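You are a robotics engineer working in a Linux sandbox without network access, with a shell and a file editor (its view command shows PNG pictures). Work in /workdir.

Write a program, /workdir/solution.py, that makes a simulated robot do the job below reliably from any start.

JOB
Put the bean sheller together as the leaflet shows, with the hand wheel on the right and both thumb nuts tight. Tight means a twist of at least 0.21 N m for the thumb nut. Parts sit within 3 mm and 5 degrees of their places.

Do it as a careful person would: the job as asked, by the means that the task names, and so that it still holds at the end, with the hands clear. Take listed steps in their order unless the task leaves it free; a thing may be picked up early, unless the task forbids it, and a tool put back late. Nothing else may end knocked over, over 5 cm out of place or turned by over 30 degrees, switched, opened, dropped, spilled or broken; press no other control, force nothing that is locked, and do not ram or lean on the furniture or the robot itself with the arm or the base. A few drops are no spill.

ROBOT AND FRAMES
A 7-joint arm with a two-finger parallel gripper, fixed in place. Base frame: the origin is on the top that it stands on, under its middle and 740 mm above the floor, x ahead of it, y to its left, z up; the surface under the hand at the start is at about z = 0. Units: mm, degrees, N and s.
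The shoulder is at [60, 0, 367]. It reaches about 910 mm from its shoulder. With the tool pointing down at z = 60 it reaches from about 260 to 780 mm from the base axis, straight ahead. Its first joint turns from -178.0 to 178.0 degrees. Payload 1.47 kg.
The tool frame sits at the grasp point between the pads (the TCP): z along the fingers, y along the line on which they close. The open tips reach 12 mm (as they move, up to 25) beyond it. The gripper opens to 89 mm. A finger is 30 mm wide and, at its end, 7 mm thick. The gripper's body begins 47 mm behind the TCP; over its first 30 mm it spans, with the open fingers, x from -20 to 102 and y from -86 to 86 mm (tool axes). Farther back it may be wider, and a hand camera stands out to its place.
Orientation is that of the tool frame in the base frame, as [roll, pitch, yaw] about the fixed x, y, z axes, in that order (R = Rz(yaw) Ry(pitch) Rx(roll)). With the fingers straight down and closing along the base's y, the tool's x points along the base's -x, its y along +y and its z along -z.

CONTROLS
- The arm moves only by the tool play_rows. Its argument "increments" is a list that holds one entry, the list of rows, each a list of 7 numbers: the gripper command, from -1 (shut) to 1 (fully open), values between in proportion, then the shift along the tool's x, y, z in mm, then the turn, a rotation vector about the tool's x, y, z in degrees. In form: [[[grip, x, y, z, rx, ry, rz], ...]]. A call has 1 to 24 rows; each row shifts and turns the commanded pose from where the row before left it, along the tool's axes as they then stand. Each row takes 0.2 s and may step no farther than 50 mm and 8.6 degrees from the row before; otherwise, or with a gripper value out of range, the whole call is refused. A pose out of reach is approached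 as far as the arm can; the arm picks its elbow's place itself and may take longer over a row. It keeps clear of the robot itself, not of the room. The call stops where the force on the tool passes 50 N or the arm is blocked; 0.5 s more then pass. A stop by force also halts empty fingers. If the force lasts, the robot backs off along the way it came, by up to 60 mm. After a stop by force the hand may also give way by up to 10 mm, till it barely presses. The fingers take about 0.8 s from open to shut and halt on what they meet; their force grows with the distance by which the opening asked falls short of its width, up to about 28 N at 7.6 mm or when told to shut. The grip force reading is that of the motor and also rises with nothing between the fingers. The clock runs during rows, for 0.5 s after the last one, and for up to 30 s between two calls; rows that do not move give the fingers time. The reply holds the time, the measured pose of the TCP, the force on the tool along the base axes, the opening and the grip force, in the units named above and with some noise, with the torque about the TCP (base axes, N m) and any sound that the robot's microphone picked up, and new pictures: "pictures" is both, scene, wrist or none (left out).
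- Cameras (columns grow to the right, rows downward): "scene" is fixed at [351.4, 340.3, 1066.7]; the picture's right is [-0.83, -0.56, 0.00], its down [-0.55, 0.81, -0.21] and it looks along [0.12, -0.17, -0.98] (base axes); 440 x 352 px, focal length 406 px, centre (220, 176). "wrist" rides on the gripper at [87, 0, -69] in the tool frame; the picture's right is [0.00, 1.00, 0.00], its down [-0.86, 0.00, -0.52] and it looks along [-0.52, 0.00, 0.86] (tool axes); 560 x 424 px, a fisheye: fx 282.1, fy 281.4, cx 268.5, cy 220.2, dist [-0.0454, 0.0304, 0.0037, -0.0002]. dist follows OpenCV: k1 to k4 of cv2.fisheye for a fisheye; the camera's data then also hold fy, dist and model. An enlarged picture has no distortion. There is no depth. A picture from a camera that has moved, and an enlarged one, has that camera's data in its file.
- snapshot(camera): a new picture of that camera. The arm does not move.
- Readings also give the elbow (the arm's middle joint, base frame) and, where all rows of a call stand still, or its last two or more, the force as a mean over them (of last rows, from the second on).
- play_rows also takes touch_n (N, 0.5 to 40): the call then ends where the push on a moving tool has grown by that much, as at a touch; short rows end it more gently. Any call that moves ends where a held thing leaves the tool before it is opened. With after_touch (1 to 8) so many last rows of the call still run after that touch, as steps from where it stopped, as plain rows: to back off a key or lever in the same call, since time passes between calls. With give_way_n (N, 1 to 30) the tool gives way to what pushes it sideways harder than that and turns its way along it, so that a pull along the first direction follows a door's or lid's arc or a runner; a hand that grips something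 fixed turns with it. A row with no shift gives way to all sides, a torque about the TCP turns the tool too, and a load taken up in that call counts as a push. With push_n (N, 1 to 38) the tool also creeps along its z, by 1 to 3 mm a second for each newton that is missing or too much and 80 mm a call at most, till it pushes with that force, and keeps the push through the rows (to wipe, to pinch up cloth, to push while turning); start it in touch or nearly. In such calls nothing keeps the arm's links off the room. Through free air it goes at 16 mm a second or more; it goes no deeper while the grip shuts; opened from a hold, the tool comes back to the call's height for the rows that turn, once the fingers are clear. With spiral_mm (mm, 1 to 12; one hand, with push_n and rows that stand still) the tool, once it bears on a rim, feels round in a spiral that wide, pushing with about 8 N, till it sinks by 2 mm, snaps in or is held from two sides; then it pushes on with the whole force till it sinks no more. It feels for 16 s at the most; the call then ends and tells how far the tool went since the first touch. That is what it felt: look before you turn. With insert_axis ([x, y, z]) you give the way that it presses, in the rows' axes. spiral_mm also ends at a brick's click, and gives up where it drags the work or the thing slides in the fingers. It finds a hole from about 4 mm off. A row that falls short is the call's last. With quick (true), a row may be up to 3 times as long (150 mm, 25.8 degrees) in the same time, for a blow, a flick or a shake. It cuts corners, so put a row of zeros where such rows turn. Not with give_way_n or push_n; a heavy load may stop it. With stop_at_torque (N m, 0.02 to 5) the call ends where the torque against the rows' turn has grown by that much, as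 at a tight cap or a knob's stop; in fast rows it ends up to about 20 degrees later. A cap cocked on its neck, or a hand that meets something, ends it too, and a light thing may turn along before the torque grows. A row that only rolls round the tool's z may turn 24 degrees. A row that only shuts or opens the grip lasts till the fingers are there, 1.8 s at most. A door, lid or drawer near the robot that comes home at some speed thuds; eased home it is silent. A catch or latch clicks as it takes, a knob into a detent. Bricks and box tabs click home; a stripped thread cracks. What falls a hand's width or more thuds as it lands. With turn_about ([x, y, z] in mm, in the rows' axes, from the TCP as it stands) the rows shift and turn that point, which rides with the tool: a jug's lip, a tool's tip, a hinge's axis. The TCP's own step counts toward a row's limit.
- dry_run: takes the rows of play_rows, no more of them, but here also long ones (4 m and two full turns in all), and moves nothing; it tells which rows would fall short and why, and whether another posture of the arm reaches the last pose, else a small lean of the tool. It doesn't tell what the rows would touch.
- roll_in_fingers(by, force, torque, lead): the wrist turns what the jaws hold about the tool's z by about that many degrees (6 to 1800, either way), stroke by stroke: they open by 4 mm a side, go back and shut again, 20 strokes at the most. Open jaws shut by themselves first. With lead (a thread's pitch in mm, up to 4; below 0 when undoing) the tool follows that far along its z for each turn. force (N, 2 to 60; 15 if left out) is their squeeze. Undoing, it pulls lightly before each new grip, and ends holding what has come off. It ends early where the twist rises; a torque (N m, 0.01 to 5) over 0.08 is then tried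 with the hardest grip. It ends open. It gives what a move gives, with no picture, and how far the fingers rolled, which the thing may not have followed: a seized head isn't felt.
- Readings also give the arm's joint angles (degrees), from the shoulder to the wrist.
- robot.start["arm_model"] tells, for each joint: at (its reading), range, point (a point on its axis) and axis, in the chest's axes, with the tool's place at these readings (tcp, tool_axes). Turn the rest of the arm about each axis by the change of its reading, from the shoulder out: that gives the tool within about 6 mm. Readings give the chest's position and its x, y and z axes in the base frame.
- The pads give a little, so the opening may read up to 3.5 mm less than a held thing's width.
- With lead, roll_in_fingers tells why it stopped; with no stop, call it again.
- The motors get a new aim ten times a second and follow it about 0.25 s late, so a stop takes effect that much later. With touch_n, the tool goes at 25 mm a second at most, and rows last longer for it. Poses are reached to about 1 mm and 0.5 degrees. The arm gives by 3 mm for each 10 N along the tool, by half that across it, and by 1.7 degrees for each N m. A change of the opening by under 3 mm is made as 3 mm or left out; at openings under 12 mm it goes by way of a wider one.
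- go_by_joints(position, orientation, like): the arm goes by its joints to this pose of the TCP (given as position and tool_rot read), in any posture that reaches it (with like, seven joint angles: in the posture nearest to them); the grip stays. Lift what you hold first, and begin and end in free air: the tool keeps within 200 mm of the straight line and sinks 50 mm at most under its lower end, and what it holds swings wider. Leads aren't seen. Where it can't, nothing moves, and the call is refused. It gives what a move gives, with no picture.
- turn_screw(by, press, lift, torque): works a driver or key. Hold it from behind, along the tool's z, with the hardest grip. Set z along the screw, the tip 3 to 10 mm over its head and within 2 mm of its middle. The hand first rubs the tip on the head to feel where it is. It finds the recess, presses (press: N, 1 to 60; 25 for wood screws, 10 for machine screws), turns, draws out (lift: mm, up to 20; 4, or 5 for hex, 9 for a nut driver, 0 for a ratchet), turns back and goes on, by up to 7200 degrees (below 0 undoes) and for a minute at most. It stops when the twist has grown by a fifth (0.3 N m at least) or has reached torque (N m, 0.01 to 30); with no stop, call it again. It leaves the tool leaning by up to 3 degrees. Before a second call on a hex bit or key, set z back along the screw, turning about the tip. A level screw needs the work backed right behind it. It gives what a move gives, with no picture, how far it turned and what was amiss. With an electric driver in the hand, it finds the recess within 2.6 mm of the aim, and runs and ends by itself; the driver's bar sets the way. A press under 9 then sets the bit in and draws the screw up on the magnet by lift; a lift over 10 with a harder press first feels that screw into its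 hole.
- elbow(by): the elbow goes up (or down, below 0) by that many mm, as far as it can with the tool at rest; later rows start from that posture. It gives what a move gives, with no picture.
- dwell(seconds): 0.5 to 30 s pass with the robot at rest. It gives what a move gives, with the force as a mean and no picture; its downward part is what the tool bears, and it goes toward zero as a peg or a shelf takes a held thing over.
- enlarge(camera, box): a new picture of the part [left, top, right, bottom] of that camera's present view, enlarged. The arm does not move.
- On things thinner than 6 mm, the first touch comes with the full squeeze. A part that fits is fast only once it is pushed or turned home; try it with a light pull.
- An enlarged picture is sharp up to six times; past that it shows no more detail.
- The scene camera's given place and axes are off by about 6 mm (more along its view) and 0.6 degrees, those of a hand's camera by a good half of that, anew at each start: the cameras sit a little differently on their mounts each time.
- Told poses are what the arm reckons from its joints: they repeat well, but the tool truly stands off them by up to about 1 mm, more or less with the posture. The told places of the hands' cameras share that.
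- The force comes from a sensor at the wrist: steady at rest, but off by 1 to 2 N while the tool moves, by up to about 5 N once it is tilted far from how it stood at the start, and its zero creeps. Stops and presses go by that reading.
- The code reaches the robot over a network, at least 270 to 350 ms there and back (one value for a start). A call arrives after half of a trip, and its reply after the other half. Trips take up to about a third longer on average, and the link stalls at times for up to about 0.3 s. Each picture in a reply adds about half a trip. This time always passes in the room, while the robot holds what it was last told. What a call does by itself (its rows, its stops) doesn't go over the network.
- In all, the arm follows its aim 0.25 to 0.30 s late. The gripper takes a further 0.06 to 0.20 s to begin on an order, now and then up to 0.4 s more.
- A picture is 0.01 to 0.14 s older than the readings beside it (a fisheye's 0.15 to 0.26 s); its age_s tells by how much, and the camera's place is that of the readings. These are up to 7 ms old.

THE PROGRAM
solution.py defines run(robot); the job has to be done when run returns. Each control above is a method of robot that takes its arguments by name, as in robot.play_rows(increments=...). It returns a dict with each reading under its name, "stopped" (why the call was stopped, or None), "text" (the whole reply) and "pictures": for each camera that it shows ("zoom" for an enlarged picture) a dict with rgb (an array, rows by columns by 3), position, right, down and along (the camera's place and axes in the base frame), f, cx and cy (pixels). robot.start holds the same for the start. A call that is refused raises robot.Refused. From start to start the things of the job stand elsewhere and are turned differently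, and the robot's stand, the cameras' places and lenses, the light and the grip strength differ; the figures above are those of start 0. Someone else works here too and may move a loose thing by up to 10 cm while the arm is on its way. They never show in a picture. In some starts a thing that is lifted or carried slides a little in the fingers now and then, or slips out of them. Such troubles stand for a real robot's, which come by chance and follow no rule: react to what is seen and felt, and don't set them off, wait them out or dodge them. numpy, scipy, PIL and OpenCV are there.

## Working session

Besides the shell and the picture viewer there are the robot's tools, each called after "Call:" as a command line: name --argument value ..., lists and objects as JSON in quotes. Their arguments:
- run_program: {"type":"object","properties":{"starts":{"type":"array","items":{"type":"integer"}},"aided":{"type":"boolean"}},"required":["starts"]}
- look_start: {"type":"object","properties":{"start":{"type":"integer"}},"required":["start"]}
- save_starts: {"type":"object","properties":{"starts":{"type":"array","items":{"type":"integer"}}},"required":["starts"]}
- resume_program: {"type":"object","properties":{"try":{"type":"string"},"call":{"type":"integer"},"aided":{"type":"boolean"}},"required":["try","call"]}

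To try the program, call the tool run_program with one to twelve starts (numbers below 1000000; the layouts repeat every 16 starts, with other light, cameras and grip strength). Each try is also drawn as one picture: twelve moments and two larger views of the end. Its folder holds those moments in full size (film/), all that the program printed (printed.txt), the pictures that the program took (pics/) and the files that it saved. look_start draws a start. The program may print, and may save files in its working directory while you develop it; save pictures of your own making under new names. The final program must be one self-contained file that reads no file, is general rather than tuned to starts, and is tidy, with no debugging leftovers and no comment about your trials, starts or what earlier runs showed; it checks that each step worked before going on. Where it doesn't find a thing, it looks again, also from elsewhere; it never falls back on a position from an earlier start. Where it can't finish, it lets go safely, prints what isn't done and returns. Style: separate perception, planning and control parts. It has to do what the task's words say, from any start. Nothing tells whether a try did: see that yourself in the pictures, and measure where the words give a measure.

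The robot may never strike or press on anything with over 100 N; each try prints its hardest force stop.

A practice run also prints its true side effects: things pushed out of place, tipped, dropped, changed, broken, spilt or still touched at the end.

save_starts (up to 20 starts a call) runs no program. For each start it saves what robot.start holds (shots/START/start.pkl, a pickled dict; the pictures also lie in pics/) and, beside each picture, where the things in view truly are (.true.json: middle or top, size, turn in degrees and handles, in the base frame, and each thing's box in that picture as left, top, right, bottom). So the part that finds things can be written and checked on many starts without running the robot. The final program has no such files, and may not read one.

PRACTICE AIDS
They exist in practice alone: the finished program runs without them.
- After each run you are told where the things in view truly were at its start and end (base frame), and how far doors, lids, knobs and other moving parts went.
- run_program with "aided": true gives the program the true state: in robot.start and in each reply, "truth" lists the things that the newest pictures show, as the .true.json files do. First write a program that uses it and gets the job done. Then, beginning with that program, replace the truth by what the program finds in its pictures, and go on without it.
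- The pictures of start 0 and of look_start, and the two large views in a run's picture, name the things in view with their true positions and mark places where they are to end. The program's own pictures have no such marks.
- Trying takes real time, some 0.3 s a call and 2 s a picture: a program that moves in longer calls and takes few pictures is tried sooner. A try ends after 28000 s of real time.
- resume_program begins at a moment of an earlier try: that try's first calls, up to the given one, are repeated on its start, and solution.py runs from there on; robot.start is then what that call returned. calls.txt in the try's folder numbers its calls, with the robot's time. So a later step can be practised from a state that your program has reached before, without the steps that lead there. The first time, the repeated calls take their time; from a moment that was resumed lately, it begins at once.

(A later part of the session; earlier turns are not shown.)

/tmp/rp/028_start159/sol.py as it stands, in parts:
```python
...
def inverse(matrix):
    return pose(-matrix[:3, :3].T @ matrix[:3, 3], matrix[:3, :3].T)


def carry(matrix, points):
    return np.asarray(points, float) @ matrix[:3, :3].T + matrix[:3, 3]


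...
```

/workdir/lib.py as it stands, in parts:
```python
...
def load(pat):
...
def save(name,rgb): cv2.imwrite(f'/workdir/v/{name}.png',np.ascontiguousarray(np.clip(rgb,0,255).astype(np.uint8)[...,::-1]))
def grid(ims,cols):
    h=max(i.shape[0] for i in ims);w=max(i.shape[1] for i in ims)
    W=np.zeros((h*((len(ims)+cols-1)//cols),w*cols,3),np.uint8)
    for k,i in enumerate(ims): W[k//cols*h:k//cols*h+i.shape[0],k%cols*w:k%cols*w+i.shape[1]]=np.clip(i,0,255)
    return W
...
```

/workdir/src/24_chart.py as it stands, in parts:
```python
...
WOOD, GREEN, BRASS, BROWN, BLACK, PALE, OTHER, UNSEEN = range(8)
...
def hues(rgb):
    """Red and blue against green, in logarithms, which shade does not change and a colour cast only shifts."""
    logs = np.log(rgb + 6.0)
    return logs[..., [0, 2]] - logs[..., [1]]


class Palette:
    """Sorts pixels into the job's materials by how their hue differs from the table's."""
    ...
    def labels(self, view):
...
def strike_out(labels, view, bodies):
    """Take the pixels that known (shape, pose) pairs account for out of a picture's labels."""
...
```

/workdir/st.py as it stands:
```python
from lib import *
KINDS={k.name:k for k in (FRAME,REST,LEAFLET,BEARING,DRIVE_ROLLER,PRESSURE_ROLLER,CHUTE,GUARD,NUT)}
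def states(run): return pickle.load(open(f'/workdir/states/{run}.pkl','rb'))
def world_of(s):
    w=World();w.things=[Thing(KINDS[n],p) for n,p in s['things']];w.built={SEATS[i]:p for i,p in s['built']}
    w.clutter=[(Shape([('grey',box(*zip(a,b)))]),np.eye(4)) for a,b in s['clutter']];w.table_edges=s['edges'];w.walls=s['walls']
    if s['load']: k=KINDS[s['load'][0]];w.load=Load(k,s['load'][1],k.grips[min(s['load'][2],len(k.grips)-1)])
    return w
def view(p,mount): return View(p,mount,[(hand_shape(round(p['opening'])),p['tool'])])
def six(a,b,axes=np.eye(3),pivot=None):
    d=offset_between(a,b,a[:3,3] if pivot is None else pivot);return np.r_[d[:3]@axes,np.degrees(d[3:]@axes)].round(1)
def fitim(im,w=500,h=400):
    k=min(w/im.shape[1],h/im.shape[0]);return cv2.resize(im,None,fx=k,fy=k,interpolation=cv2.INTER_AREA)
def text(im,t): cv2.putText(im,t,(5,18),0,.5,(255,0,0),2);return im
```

```bash
cd /workdir && grep -h "slide_in" runs/028_start*/log.txt | sed 's/  */ /g' | cut -c1-200 | head -70
```

```text
#123 p28 slide_in False aside 0.0 [-0.9 -0.4 52.9 -0.1 -0.3 -0. ] -2.9:-0/86.5 -4.2:1/23.4 -4.5:6/2.3 -4.5:8/5.3 -4.5:10/6.5 -4.5:15/5.0
#169 p29 slide_in True aside 0.6 [-0.2 0.4 -4. 0.4 0.1 0.1] -3.7:0/-43.8 -3.7:3/-14.6 -3.7:6/-9.0 -4.4:7/-2.9 -4.9:12/0.8 -4.7:14/-0.6 -4.7:17/2.1 -5.6:12/7.4 -8.1:16/2.2 -8.3:17/1.5 -10.1:17/0.0 -11.
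#292 p54 slide_in False aside 0.0 [-0.2 -0.1 51.7 0.4 -0.1 -0.4] -3.9:0/21.9 -5.2:0/34.5 -5.5:3/0.1 -5.5:10/2.7 -5.5:11/2.1 -5.5:16/1.8 -5.6:17/2.6 -5.7:19/6.2
#315 p55 slide_in False aside 0.6 [ 0.3 -0.7 52.6 0.4 -0. -0.5] -3.3:-0/24.9 -4.6:0/-42.0 -4.8:4/-11.8 -4.8:9/-8.5 -4.8:10/-6.6 -4.9:16/-4.5
#339 p56 slide_in False aside 0.0 [-0.6 -0.8 52.3 0.3 -0. 0.1] -3.2:0/27.2 -4.4:-0/50.1 -5.1:3/9.7 -5.1:6/8.5 -5.1:10/5.0 -5.2:13/5.1 -5.2:16/6.8
#384 p57 slide_in True aside 0.6 [-0.2 -0.4 -4.8 0.3 0.4 0.3] -3.3:-0/-14.8 -4.7:0/-6.3 -4.7:4/-15.6 -4.7:9/-8.4 -5.7:7/-6.3 -5.7:10/-3.8 -5.8:15/-3.9 -6.0:16/-1.3 -6.4:18/-2.2 -7.5:22/-2.1 -7.6:22/0.
#461 p69 slide_in False aside 0.0 [-0.4 0.5 23.3 -0. 0.3 -0.2] -3.7:0/-46.6 -3.7:7/-5.4 -4.1:9/-6.9 -4.7:10/-5.3 -5.0:14/-3.7 -5.1:17/-5.3
#493 p70 slide_in True aside -0.6 [ 0.4 0.1 -5. 0.1 0.4 0.2] -3.3:1/20.5 -3.3:4/13.9 -3.8:8/3.0 -4.2:10/3.1 -4.3:14/0.3 -4.3:17/-0.2 -6.5:15/-0.1 -6.9:17/-0.7 -7.5:19/-2.2 -8.2:20/-2.2 -10.3:21/-2.3 -
#622 p95 slide_in False aside 0.0 [ 0. -0.3 20.7 0.4 0. 0.1] -3.8:0/-24.3 -4.7:0/-60.7 -4.7:3/-18.2 -4.9:8/-6.2 -5.5:10/-5.5 -6.1:11/-3.1 -7.3:13/-3.1 -7.5:14/0.2 -8.7:15/-5.3
#639 p96 slide_in False aside -0.6 [ 0.1 -0.8 24.3 0.1 -0.1 0.2] -3.6:0/21.4 -4.9:1/98.5 -5.2:4/23.1 -5.2:9/12.5 -5.2:11/6.3 -5.2:16/8.7
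#671 p97 slide_in True aside 0.0 [-0. -0.7 4.1 0.2 -0. 0. ] -3.4:-0/-104.5 -4.6:-0/-27.4 -5.8:1/-37.8 -6.2:4/-3.3 -6.3:9/-4.8 -6.5:10/-1.6 -7.2:12/-0.1 -8.0:13/2.5 -8.7:15/-2.1 -10.2:15/-3.1 -11.7:14/
#146 p28 slide_in True aside 0.0 [-0.2 -0.6 -2. -0. 0.2 -0.1] -3.9:0/-41.0 -4.7:2/-10.5 -5.0:3/-2.9 -5.0:8/-1.5 -5.1:9/2.8 -6.4:9/6.4 -6.8:12/-0.4 -7.0:13/3.3 -8.2:14/3.0 -8.7:14/2.8 -10.9:14/0.5 -11.
#183 p34 slide_in False aside 0.0 [-0.3 -0.1 51.5 -0.3 0. -0.1] -3.9:-0/-31.3 -4.9:1/-8.7 -5.2:4/2.7 -5.2:8/-2.0 -5.2:10/4.0 -5.9:13/5.1
#203 p35 slide_in False aside 0.6 [-0.7 -0.1 48.4 0.1 0. 0. ] -3.5:0/-17.2 -4.8:0/-47.8 -5.0:3/0.1 -5.0:9/0.1 -5.0:10/2.4 -5.3:13/-1.1 -5.7:14/1.3 -6.2:16/-0.3 -7.0:17/3.0 -7.7:20/1.8 -8.9:19/5.6
#227 p36 slide_in False aside 1.2 [-0. -0.8 52.5 -0.1 -0.2 -0.2] -3.1:0/21.2 -4.4:1/24.6 -4.9:2/5.4 -4.9:9/-3.2 -4.9:11/-3.7 -4.9:15/-2.5 -4.9:16/-4.4
#254 p37 slide_in False aside 0.6 [-0.7 -0.7 49. 0.1 0.4 0. ] -3.5:0/-17.3 -4.7:0/-24.1 -5.2:2/-8.9 -5.2:6/-5.5 -5.2:11/-3.0 -5.4:12/-1.2 -6.1:15/1.4 -6.6:16/1.6 -7.6:18/3.1 -8.4:19/5.9
#277 p38 slide_in False aside 1.2 [ 0.2 -0.8 52.4 0.1 -0. 0. ] -3.6:1/-27.2 -4.5:1/-5.6 -4.9:4/-13.3 -4.9:8/-4.4 -5.0:10/-4.8 -5.0:15/-4.8
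#302 p39 slide_in False aside 0.6 [-0.4 -0.7 50.8 -0. 0.3 0. ] -3.8:0/12.6 -5.1:-0/31.4 -5.1:3/3.9 -5.1:6/2.8 -5.2:10/1.2 -5.4:11/-0.3 -6.2:13/2.5 -6.6:14/4.8
#347 p40 slide_in True aside 1.2 [-0.9 -0.6 -2.9 0. 0.2 -0.3] -2.6:0/31.7 -3.5:1/-5.6 -5.6:1/-12.7 -5.6:3/-1.3 -5.6:8/-3.8 -5.6:10/1.6 -6.0:14/0.5 -6.5:15/1.1 -7.1:17/0.1 -7.7:18/0.9 -8.1:20/2.2 -9.7:
#508 p72 slide_in True aside 0.0 [-0.6 -0.9 -3.7 -0. 0.2 0.1] -3.5:0/13.6 -4.4:1/-0.2 -4.4:5/2.7 -4.5:7/3.0 -4.8:9/3.8 -5.2:10/-0.2 -5.9:11/7.7 -6.3:13/0.4 -7.1:16/-1.0 -7.6:17/-0.7 -8.3:18/2.1 -8.8:1
#618 p96 slide_in True aside 0.0 [ 0.3 0.8 3.2 -0.2 0.2 0.4] -3.7:0/-39.4 -4.9:0/-2.5 -5.9:0/-2.2 -5.9:6/-3.8 -6.1:8/1.9 -6.7:10/-0.5 -7.7:11/-1.4 -8.8:13/-1.4 -9.6:12/1.5 -11.2:13/-1.5
#146 p30 slide_in True aside 0.0 [ 0.2 1.1 -1.4 -0.5 -0.1 0. ] -3.3:1/-30.8 -4.0:5/-0.3 -4.3:8/-3.3 -4.8:14/-1.7 -5.2:16/-0.6 -5.5:17/-0.5 -6.8:20/-0.4 -7.5:20/0.5 -9.0:20/-1.7 -10.3:20/-2.0 -12.1:20/
#208 p36 slide_in True aside 0.0 [-0.2 -0.3 -3.6 -0.1 -0.2 0. ] -3.4:1/-10.4 -3.5:4/-1.5 -4.0:8/-0.7 -4.5:10/-0.5 -5.1:12/2.1 -6.1:14/1.5 -7.0:14/-2.3 -8.3:16/-0.2 -9.4:16/-0.5 -10.6:16/1.0 -12.5:16/-
#345 p55 slide_in True aside 0.0 [-0.2 0.1 -6.1 -0.4 -0.2 0.1] -2.9:0/-3.4 -4.5:1/-24.5 -4.5:5/-2.2 -4.6:11/-0.8 -4.7:14/-1.2 -5.6:17/-1.1 -6.4:18/-1.5 -7.1:22/-1.3 -7.9:21/-2.0 -9.5:23/-1.2 -10.6:22/
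#116 p26 slide_in False aside 0.0 [-0. -0.7 51.3 -0.3 0.1 0.1] -3.9:-0/-14.6 -3.9:4/-3.8 -4.0:6/-4.2 -4.9:6/-4.6 -5.0:10/-3.8 -5.0:15/-4.4
#144 p27 slide_in False aside -0.6 [-1.1 -0.8 50.9 -0.4 0.2 -0.1] -2.8:0/9.4 -4.0:0/-22.2 -5.2:3/-15.6 -5.2:6/-3.3 -5.2:11/-0.2 -5.2:15/0.8 -5.2:18/1.5 -5.3:24/-0.7 -5.3:26/0.1 -5.5:30/0.9 -6.5:29/4.3
#188 p28 slide_in True aside 0.0 [-0.3 -0.9 -2.2 -0.1 -0.2 -0.3] -3.0:0/-15.4 -4.2:-0/-7.2 -5.3:4/-6.8 -5.4:7/-11.4 -5.7:8/-4.1 -6.1:11/-5.1 -6.9:12/-4.9 -8.1:14/2.3 -9.2:15/2.2 -10.2:16/0.3 -11.5:16/
#225 p34 slide_in False aside 0.0 [-0. 1.4 48.8 -0.2 0.3 0.2] -3.4:1/-37.8 -3.8:3/-0.7 -4.7:7/1.8 -5.0:10/-2.7 -5.9:11/4.8 -6.4:12/2.4 -8.2:14/3.2 -8.6:14/5.9
#268 p35 slide_in True aside 0.6 [ 0.3 -1.3 -5.2 -0.5 0.1 0.3] -2.5:3/-0.4 -4.9:2/23.6 -5.0:6/1.2 -5.0:9/-0.5 -5.0:16/-1.9 -5.0:17/-0.7 -5.1:22/-2.3 -5.2:25/-2.4 -6.4:26/-1.1 -8.1:24/-1.8 -9.0:26/-2.2
#384 p60 slide_in False aside 0.0 [-2. 0.9 44.3 -0.2 -0.2 0. ] -0.7:2/6.1 -4.1:-1/6.6 -4.3:3/19.5 -6.0:1/45.7 -6.3:4/39.0 -8.8:3/69.6 -9.8:2/106.9 -10.3:5/45.5 -11.3:7/39.2
#409 p62 slide_in False aside 0.6 [-0.5 -0.8 49.4 0.3 -0.2 0.2] -3.0:0/16.5 -4.6:-0/-39.4 -6.0:0/32.5 -7.3:3/-1.4 -7.3:9/-3.3 -7.3:12/-3.4 -7.3:16/-2.3 -7.5:19/-3.5 -8.0:22/-5.0
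#435 p64 slide_in False aside 0.0 [-0.3 0.3 47.6 -0.2 -0.1 -0.2] -1.3:7/0.8 -1.4:10/3.5 -3.6:8/5.9 -4.7:8/5.8 -6.9:8/8.9 -7.6:8/4.0 -9.6:7/10.8 -9.8:14/8.5
#458 p66 slide_in False aside 0.6 [ 1. -1. 54.2 -0.1 -0.3 0.5] -3.0:6/-5.9 -3.0:12/5.8 -3.1:15/2.6 -3.2:18/5.1
#482 p67 slide_in False aside 1.2 [ 0.3 -0.1 50.2 0.5 -0.1 0.1] -2.3:2/13.8 -2.3:5/5.6 -4.2:6/-2.3 -6.1:7/4.6 -6.5:10/3.6 -6.6:13/5.4 -7.2:18/4.7
#131 p30 slide_in False aside 0.0 [ 0.5 0.2 50. -0.3 0.2 0.2] -3.7:0/23.7 -4.9:1/-28.6 -4.9:4/-4.0 -5.1:8/1.4 -5.3:10/0.7 -6.0:12/1.9 -6.6:13/-0.7 -7.4:15/5.5
#155 p31 slide_in False aside 0.6 [-0.1 -0.2 51.8 0.2 0.1 0.3] -3.6:0/-5.2 -4.7:0/-47.5 -4.6:3/-6.7 -4.8:9/5.9 -4.9:10/0.3 -5.6:11/1.1 -5.6:15/-4.2
#179 p32 slide_in False aside 0.0 [ 0.9 -0.9 52.3 0.3 -0.2 0.1] -3.4:0/2.4 -4.5:0/36.3 -5.1:2/3.0 -5.1:6/-11.6 -5.1:10/-2.7 -5.1:13/-7.4 -5.1:17/-4.4
#206 p33 slide_in False aside -0.6 [ 1.2 -0.6 48.4 -0.1 -0.1 0.3] -3.0:-0/-67.3 -4.1:-0/-66.3 -5.2:4/-1.4 -5.2:6/-8.7 -5.4:7/-3.7 -6.4:11/2.5 -6.5:12/2.5 -7.2:13/3.5 -8.1:15/1.3 -9.0:16/-6.7
#229 p34 slide_in False aside -1.2 [ 0.7 -0.9 52.5 0.2 0.1 -0.2] -3.7:0/19.3 -4.7:1/-51.3 -4.9:3/11.7 -4.9:8/-0.9 -4.9:11/5.6 -4.9:16/5.4
#265 p35 slide_in False aside -0.6 [-1.1 -0.6 47.4 0.2 -0.2 -0.1] -3.2:1/-33.3 -4.4:1/-22.1 -5.0:4/-0.3 -5.0:9/0.4 -5.0:12/-2.3 -5.1:16/0.7 -5.1:18/-0.1 -5.1:22/2.1 -5.1:24/0.8 -5.2:28/0.3 -5.2:29/-0.
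#287 p37 slide_in False aside 0.0 [ 0.6 0. 51.3 -0. 0.2 0.3] -3.3:-0/-27.6 -4.7:0/2.4 -4.9:2/-7.8 -4.9:7/12.3 -5.2:10/1.3 -5.2:13/8.3
#311 p38 slide_in False aside 0.6 [-0.2 -0.1 51.6 -0. -0.2 0.4] -3.2:0/-70.3 -4.6:0/-53.0 -5.0:3/-13.0 -5.0:6/-1.7 -5.0:11/-5.8 -5.1:13/-1.5 -5.8:16/-7.1
#450 p64 slide_in True aside 0.0 [-0.1 -0.3 -4.3 0.3 -0.2 0.2] -3.3:-0/31.6 -4.1:1/7.3 -5.4:3/-0.9 -5.5:7/0.0 -5.6:11/2.6 -6.3:12/-2.7 -7.2:14/3.7 -7.6:15/-1.2 -8.6:16/0.4 -10.6:16/0.1 -12.3:16/-0.5
#598 p91 slide_in True aside 0.0 [-0. 0.2 -4. 0.3 -0.2 0.4] -4.1:-1/5.6 -4.1:3/-3.5 -4.1:5/1.6 -4.2:9/5.6 -4.3:11/-1.3 -5.2:12/0.6 -5.5:13/-0.4 -6.1:15/3.0 -6.7:17/1.2 -7.6:18/0.7 -8.1:18/3.7 -10.3:19
#681 p104 slide_in True aside 0.0 [ 0. 1.2 -4.7 -0.1 -0.4 -0.2] -3.5:0/7.3 -4.7:0/2.3 -5.1:3/-10.5 -5.2:7/1.1 -5.7:11/1.9 -6.2:12/2.4 -7.1:14/0.9 -7.6:16/1.7 -8.3:17/1.6 -9.4:17/3.7 -11.5:17/-1.2
#752 p112 slide_in True aside 0.0 [ 0.4 -0.2 5.2 -0.2 0. 0. ] -3.7:0/-15.9 -4.3:1/57.6 -4.3:6/8.0 -4.5:6/-6.2 -4.5:11/2.0 -4.6:12/-1.0 -4.7:14/-3.1 -6.4:14/3.0 -7.0:16/-2.0 -7.1:17/0.1 -8.1:18/-3.1 -9
#161 p32 slide_in True aside 0.0 [ 0.4 -0.3 -4.7 0. -0.1 -0.1] -3.5:0/-24.4 -4.7:0/-6.4 -5.0:3/-10.8 -5.0:7/-1.9 -5.0:13/-3.4 -5.0:15/-2.0 -5.7:18/3.7 -6.2:20/-0.9 -7.0:22/-1.5 -7.0:23/0.7 -7.6:26/-1.
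#222 p38 slide_in True aside 0.0 [ 0.1 -0.5 -4.3 0.6 -0.1 -0. ] -3.7:0/-8.8 -4.6:1/-3.7 -5.0:4/-0.0 -5.0:9/0.4 -5.1:10/-1.5 -5.3:12/-3.1 -6.2:14/0.4 -6.9:16/-1.4 -7.6:18/-3.5 -8.9:18/-1.3 -10.3:18/-1.
#302 p51 slide_in False aside 0.0 [ 0.7 -0.5 24.5 0. 0.3 0.1] -3.4:0/-16.9 -4.3:0/-73.2 -4.8:3/-20.5 -4.8:7/-11.9 -5.0:13/-9.7 -5.0:15/-10.5
#327 p52 slide_in False aside -0.6 [ 0.8 -0.3 20.8 0. 0.3 -0.3] -3.4:0/-3.4 -4.7:1/14.3 -4.9:6/1.6 -5.3:8/-2.0 -6.1:10/1.4 -7.0:12/6.8 -7.7:13/6.7 -8.6:14/6.5
#364 p53 slide_in True aside 0.0 [-0.2 -0.1 -4.5 0.5 0. -0.1] -3.5:0/29.6 -4.5:1/23.5 -5.2:3/1.4 -5.2:7/0.5 -6.5:10/-1.7 -6.8:11/-2.0 -7.6:12/3.5 -8.3:13/2.0 -10.2:14/0.5 -11.1:14/0.4
#420 p59 slide_in True aside 0.0 [ 0.4 -0.1 0. -0. 0.2 -0. ] -3.4:0/-55.6 -3.6:3/-15.7 -3.6:10/-3.6 -4.1:11/-2.4 -4.2:13/-0.9 -4.6:16/0.6 -4.9:17/-1.4 -5.2:19/-0.8 -6.0:23/3.2 -6.2:24/3.1 -7.0:25/2.2 
#132 p30 slide_in False aside 0.0 [ 0.7 0.2 51.9 -0.1 0.1 0.3] -3.5:0/13.2 -3.9:1/-24.7 -3.9:7/-2.3 -4.1:9/0.0 -4.1:11/-1.1 -4.8:13/-1.9 -5.2:18/-0.2 -5.5:20/-4.2
#167 p31 slide_in True aside -0.6 [ 0. -0.9 -4.9 -0.1 -0.2 0. ] -3.8:0/-25.2 -4.8:0/-6.6 -5.2:3/4.8 -5.2:7/1.0 -5.2:12/0.4 -5.5:14/3.5 -5.7:16/-0.8 -5.8:22/2.4 -5.8:24/0.3 -5.9:28/1.5 -6.0:30/1.1 -10.
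#404 p82 slide_in True aside 0.0 [-0.6 0.9 -3.2 -0.1 -0.2 0. ] -3.7:-0/-11.7 -5.0:1/9.9 -5.4:3/4.1 -5.4:6/2.8 -5.9:10/-0.8 -6.3:11/-1.8 -7.3:13/0.6 -7.6:14/-0.7 -8.3:15/1.5 -9.8:15/0.6 -11.4:14/-1.8
#497 p96 slide_in True aside 0.0 [-0.4 -0.6 -6.2 0.3 -0. -0.3] -3.6:0/3.3 -4.8:0/-16.6 -6.1:0/-13.5 -7.8:0/-3.9 -9.6:1/-12.4 -10.6:1/-12.8 -10.8:8/-0.0 -10.9:11/-1.7 -11.0:17/-1.6
#200 p48 slide_in False aside 0.0 [-0.3 -0.4 53.2 0.3 0.3 -0.3] -3.3:-0/6.0 -4.2:0/4.4 -4.2:4/4.9 -4.2:9/6.4 -4.2:11/4.2 -4.2:17/4.5
#246 p49 slide_in True aside 0.6 [-0. -0.6 -3.9 0.5 -0.3 -0.2] -3.8:0/-14.7 -5.4:-0/-23.5 -5.4:4/-2.4 -5.4:9/-2.3 -5.4:10/-3.6 -5.6:15/-0.4 -5.9:18/-1.2 -5.9:19/-1.1 -6.7:21/-1.8 -7.1:23/-2.3 -7.6:24/
#311 p55 slide_in True aside 0.0 [-0.1 -0.5 -3.8 0.3 -0. -0.2] -3.1:-0/-22.2 -4.4:0/2.4 -4.4:4/0.2 -4.6:9/-0.5 -4.8:12/-2.3 -4.9:15/-2.0 -5.0:19/0.1 -7.1:16/0.2 -7.2:18/-1.1 -8.4:21/-1.6 -9.8:20/1.6 -
#389 p68 slide_in False aside 0.0 [ 0. -0.7 22.4 0.2 0.2 -0.2] -3.7:0/1.6 -4.4:2/0.0 -5.7:3/1.5 -5.7:7/2.0 -5.7:12/4.2 -5.8:13/0.7 -6.2:16/1.1 -7.0:17/4.1
#428 p69 slide_in True aside 0.6 [-0.8 -0.8 -3.9 0.2 0.1 -0.3] -3.3:0/2.7 -5.0:0/25.4 -5.8:2/2.3 -5.8:7/-1.5 -5.8:9/-1.0 -5.9:13/0.5 -6.3:15/0.5 -6.9:16/0.4 -7.5:18/1.4 -8.5:20/0.5 -9.3:21/0.8 -10.5:2
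#471 p75 slide_in False aside 0.0 [-0.6 0. 25.3 -0.2 0.1 0.1] -2.6:1/35.5 -3.8:2/13.0 -4.1:4/5.9 -4.1:10/6.9 -4.1:12/6.1 -4.1:18/5.9
#491 p76 slide_in False aside 0.6 [ 0.8 -0.5 25.4 0.1 0.2 -0.2] -2.8:-0/-5.6 -4.0:2/-5.8 -4.0:7/-7.2 -4.1:10/-7.7 -4.1:15/-6.0
#523 p77 slide_in True aside 0.0 [ 0. -0.6 4.7 0.4 0. 0.2] -2.9:0/18.7 -4.3:1/-4.8 -4.3:7/1.5 -4.5:9/3.4 -4.6:12/1.6 -4.6:18/0.5 -6.4:15/2.7 -7.7:17/-3.9 -8.1:18/-0.2 -9.9:18/-1.0 -10.6:18/-1.7 -11.9:
#130 p30 slide_in False aside 0.0 [-0.1 0.3 52.2 0.1 0.1 0.1] -3.3:0/-17.7 -4.9:0/-16.9 -5.2:3/-11.4 -5.2:6/-4.1 -5.3:10/2.3 -5.3:12/0.3 -5.3:16/-0.0 -5.1:18/2.8 -5.1:22/3.9
#177 p31 slide_in True aside 0.6 [-0.5 -0.7 -3.4 0.5 0.1 0.1] -3.4:-0/-46.7 -4.7:1/-33.3 -5.2:2/-6.8 -5.2:6/-5.6 -5.2:10/-4.1 -5.2:12/-4.7 -5.5:16/-0.5 -6.0:17/-2.7 -6.4:19/-3.3 -7.1:22/-0.1 -7.5:22/0
#303 p58 slide_in False aside 0.0 [ 1.5 -0. 50.7 0.2 0. 0. ] -3.2:-0/20.1 -4.3:0/20.4 -4.4:4/-2.9 -4.4:10/-4.2 -4.4:12/-3.7 -4.4:17/-2.7 -4.4:18/-3.8 -4.5:23/-3.4 -4.5:25/-3.2 -4.6:29/-2.7 -4.8:30/-3.
#348 p60 slide_in True aside -0.6 [ 0.4 -0.3 -1.5 0.5 0.1 0.1] -3.2:0/54.3 -4.3:1/73.2 -4.3:5/14.7 -4.6:9/3.3 -4.8:10/-1.3 -4.8:13/-2.2 -4.7:17/-2.0 -4.9:20/-1.4 -7.7:17/1.8 -8.3:18/2.4 -10.2:18/-0.8 
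#427 p72 slide_in False aside 0.0 [ 0.1 1.3 19.7 -0.4 0.2 0.2] -3.5:-0/-33.1 -4.8:1/-1.1 -5.1:3/2.8 -5.3:6/1.8 -5.7:8/1.7 -7.1:10/-0.6 -7.4:11/3.4 -8.3:13/1.5 -9.7:13/4.7
#454 p73 slide_in False aside 0.6 [-0.5 0.7 18.6 0.3 0. 0.2] -3.3:1/12.9 -4.1:2/11.6 -5.0:3/3.1 -5.5:7/4.6 -6.0:9/0.6 -7.1:10/-0.4 -7.3:11/1.0 -7.9:12/-3.2 -9.7:13/-2.8 -10.8:13/-7.1
```

```bash
cd /workdir && cat > d2.py <<'EOF'
from st import *
D=pickle.load(open('drops.pkl','rb'))
COL=np.array([(200,170,120),(0,160,0),(255,220,0),(140,70,20),(0,0,0),(255,255,255),(255,0,255),(90,90,160)])
ims=[]
for i in (2,15):
    x=D[i];kind=KINDS[x['kind']];t=x['truth'];print(t)
    views=[view(p,x['mount']) for p in x['shots']];pal=Palette.__new__(Palette);pal.table=x['table']
    known=[(KINDS[n].shape,p) for n,p in x['things']];labels=[pal.labels(v) for v in views]
    fr=[p for n,p in x['things'] if n=='frame'][0];print(carry(inverse(fr),t['centre']))
    for v,l in zip(views,labels): strike_out(l,v,known)
    ims+=[fitim(v.rgb,300,300) for v in views]+[fitim(COL[l].astype(np.uint8),300,300) for l in labels]
save('pv',grid(ims,4))
EOF
python3 d2.py
```

```text
{'name': 'roller bearing', 'centre': [233.0, -48.0, 28.0], 'size': [19.0, 34.0, 28.0], 'yaw': 42.0, 'tilt': 0, 'foot_top_z': [14.0, 42.0]}
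[-77.4   -2.7   28.14]
{'name': 'pressure roller', 'centre': [380.0, 172.0, 16.0], 'size': [144.0, 27.0, 27.0], 'yaw': 154.0, 'tilt': 97, 'foot_top_z': [-3.0, 35.0]}
[  9.59 111.76  15.99]
```

View /workdir/v/pv.png

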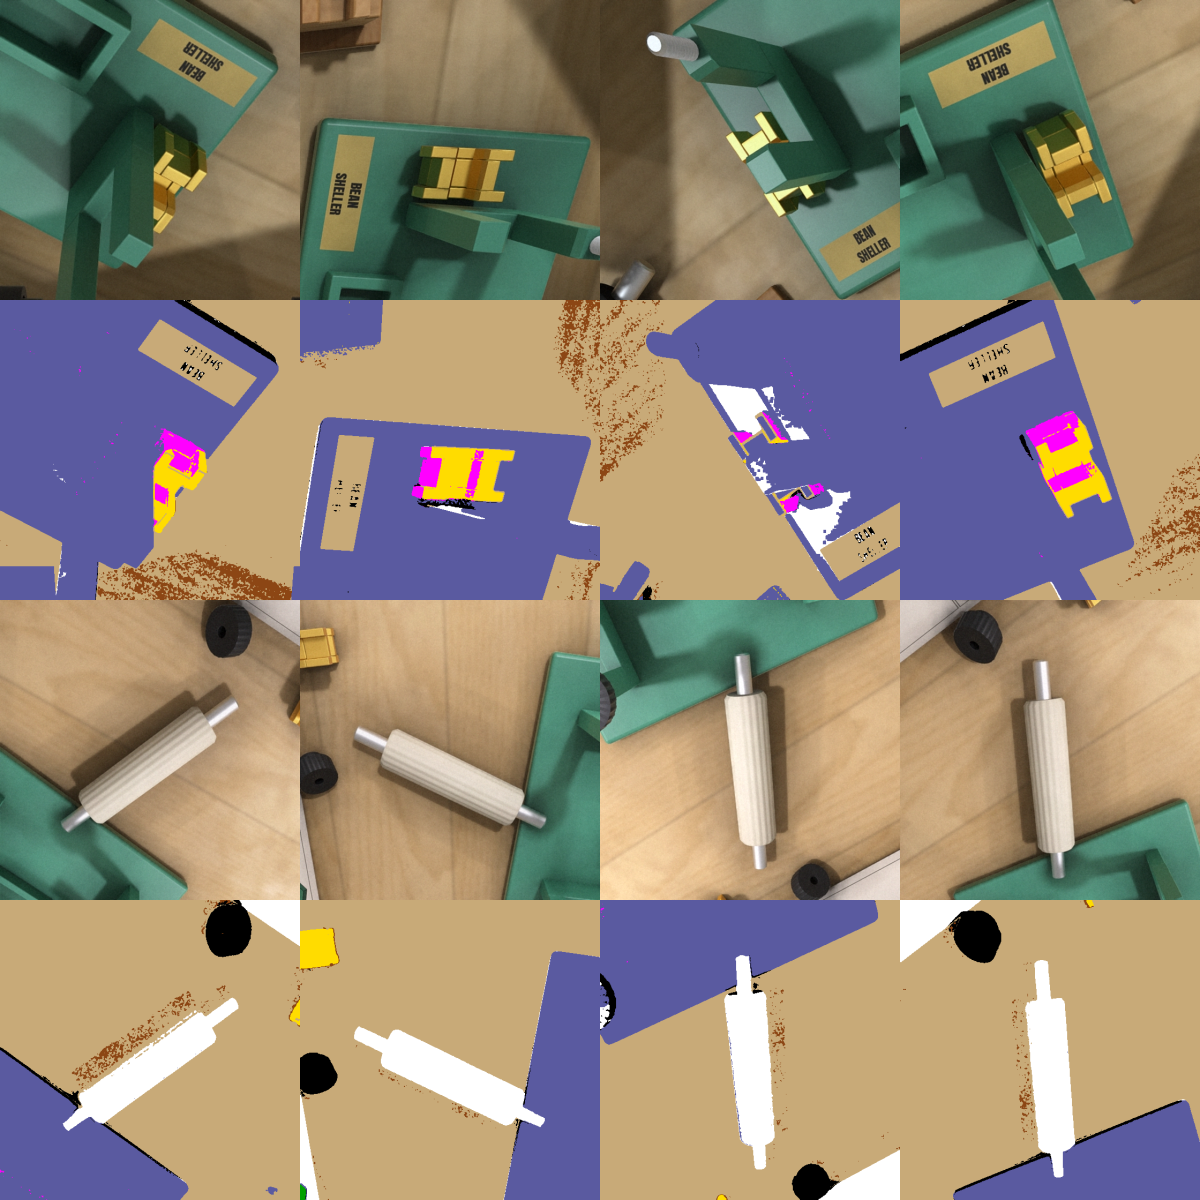

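```bash
cd /workdir && python3 - <<'EOF'
from st import *
D=pickle.load(open('drops.pkl','rb'))
x=D[2]
for p in x['shots']:
    v=view(p,x['mount']);pal=Palette.__new__(Palette);pal.table=x['table'];l=pal.labels(v)
    h=hues(v.smooth)-pal.table
    m=l==OTHER
    print(m.sum(),np.percentile(h[m],[10,50,90],axis=0).T, 'brass',np.percentile(h[l==BRASS],[10,50,90],axis=0).T if (l==BRASS).any() else None, np.percentile(v.smooth[m],50,axis=0))
EOF
sed -n 1,40p dev/dump.py; cat dev/truth.py
```

```text
4446 [[-0.49 -0.25  0.27]
 [-1.26 -0.67 -0.5 ]] brass [[-0.07 -0.02  0.14]
 [-0.82 -0.43 -0.36]] [55.35 61.24 17.26]
4129 [[-0.49 -0.34  0.28]
 [-1.22 -0.51 -0.41]] brass [[-0.01  0.01  0.16]
 [-0.79 -0.44 -0.39]] [55.46 64.27 20.08]
1997 [[-0.55 -0.42 -0.23]
 [-0.7  -0.54 -0.38]] brass [[-0.13 -0.02  0.21]
 [-0.9  -0.53 -0.37]] [37.03 47.48 18.43]
6866 [[-0.48 -0.27  0.31]
 [-1.43 -0.65 -0.54]] brass [[-0.02  0.01  0.13]
 [-0.75 -0.43 -0.39]] [69.36 75.74 20.86]

import sys
STATES=[]
KINDS={k.name:k for k in KN.values()}
def snap(s):
    w=s.world
    return dict(things=[(t.kind.name,t.place.copy()) for t in w.things],built=[(SEATS.index(k),v.copy()) for k,v in w.built.items()],
      load=None if not w.load else (w.load.kind.name,w.load.place.copy(),w.load.kind.grips.index(w.load.grip)),mount=s.arm.camera.mount.copy(),tool=s.arm.tool.copy(),opening=s.arm.opening,joints=s.arm.joints.copy(),pics=TAP.pics,call=TAP.n,
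      clutter=[(sh.low,sh.high) for sh,_ in w.clutter],edges=w.table_edges,walls=w.walls)
def dump(cls,name):
    inner=getattr(cls,name)
    def f(s,*a,**k):
        b=snap(s);r=None
        arg=(s.world.things.index(a[0]) if name=='measure' else (SEATS.index(a[0]),a[1]) if name=='inspect' else SEATS.index(a[0]) if name=='bring' else None)
        try: r=inner(s,*a,**k);return r
        finally:
            STATES.append((name,arg,b,snap(s),r if name=='inspect' else None));pickle.dump(STATES,open(f'/workdir/states/{sys.argv[1]}.pkl','wb'))
    setattr(cls,name,f)
for n in ('measure','measure_load','align','inspect','survey'): dump(Scout,n)
dump(Job,'bring')


def thing_of(t):
    k=KN[t['name']];c=t['centre']
    if k is DRIVE_ROLLER: T=PT(t,36)@shift(-8) if c[2]>33 else PT(t)@k.lying(k.upright)
    elif k is PRESSURE_ROLLER: T=PT(t,c[2])
    else:
        if t['tilt']>5 or t['foot_top_z'][0]>2: return None
        T=PT(t)
    return Thing(k,T)
def survey(s,needed):
    a,w=s.arm,s.world;tr={};first=not w.things;TAP.tag='survey'
    if first: a.rise_to(400)
    for az in range(-98,71,24):
        q=posture(over_table(az,330,400))
        if first: a.swing(q)
        else: travel(a,w,q)
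        a.look()
        for t in TAP.truth:
            if t['name'] in KN: tr[(t['name'],tuple(np.round(np.array(t['centre'])/8)))]=t
    F=[thing_of(t) for t in tr.values() if t['name']=='sheller frame'][-1];things=[]
    for t in tr.values():
        k=KN[t['name']];c=np.array(t['centre'])
        if any(seat.kind is k and np.linalg.norm(c-carry(F.place@pl,k.shape.middle))<12 for seat,pl in w.built.items()): continue
        if w.load and t['foot_top_z'][0]>200: continue
        th=thing_of(t)
        if th is None:
            log('ODD',t)
            for q in lookouts(Room(w),c,a.opening)[:3]: travel(a,w,q);a.look();a.look_closely(c[None],k.shape.radius+15)
        else:
            if not first and not any(o.kind is k and np.linalg.norm(o.middle-th.middle)<5 for o in w.things): log('MOVED',t)
            things.append(th)
    w.things=things
    if first:
        L=w.of_kind(LEAFLET)[0].place
        for nrm,p in((-L[:3,1],carry(L,(0,105,0))),(L[:3,0],carry(L,(-560,0,0)))): w.walls.append((nrm,nrm@p))
        w.table_edges=w.walls+[(L[:3,1],L[:3,1]@carry(L,(0,-690,0)))]
        s.calibrate()
Scout.survey=survey;Job.ATTEMPTS=4
```

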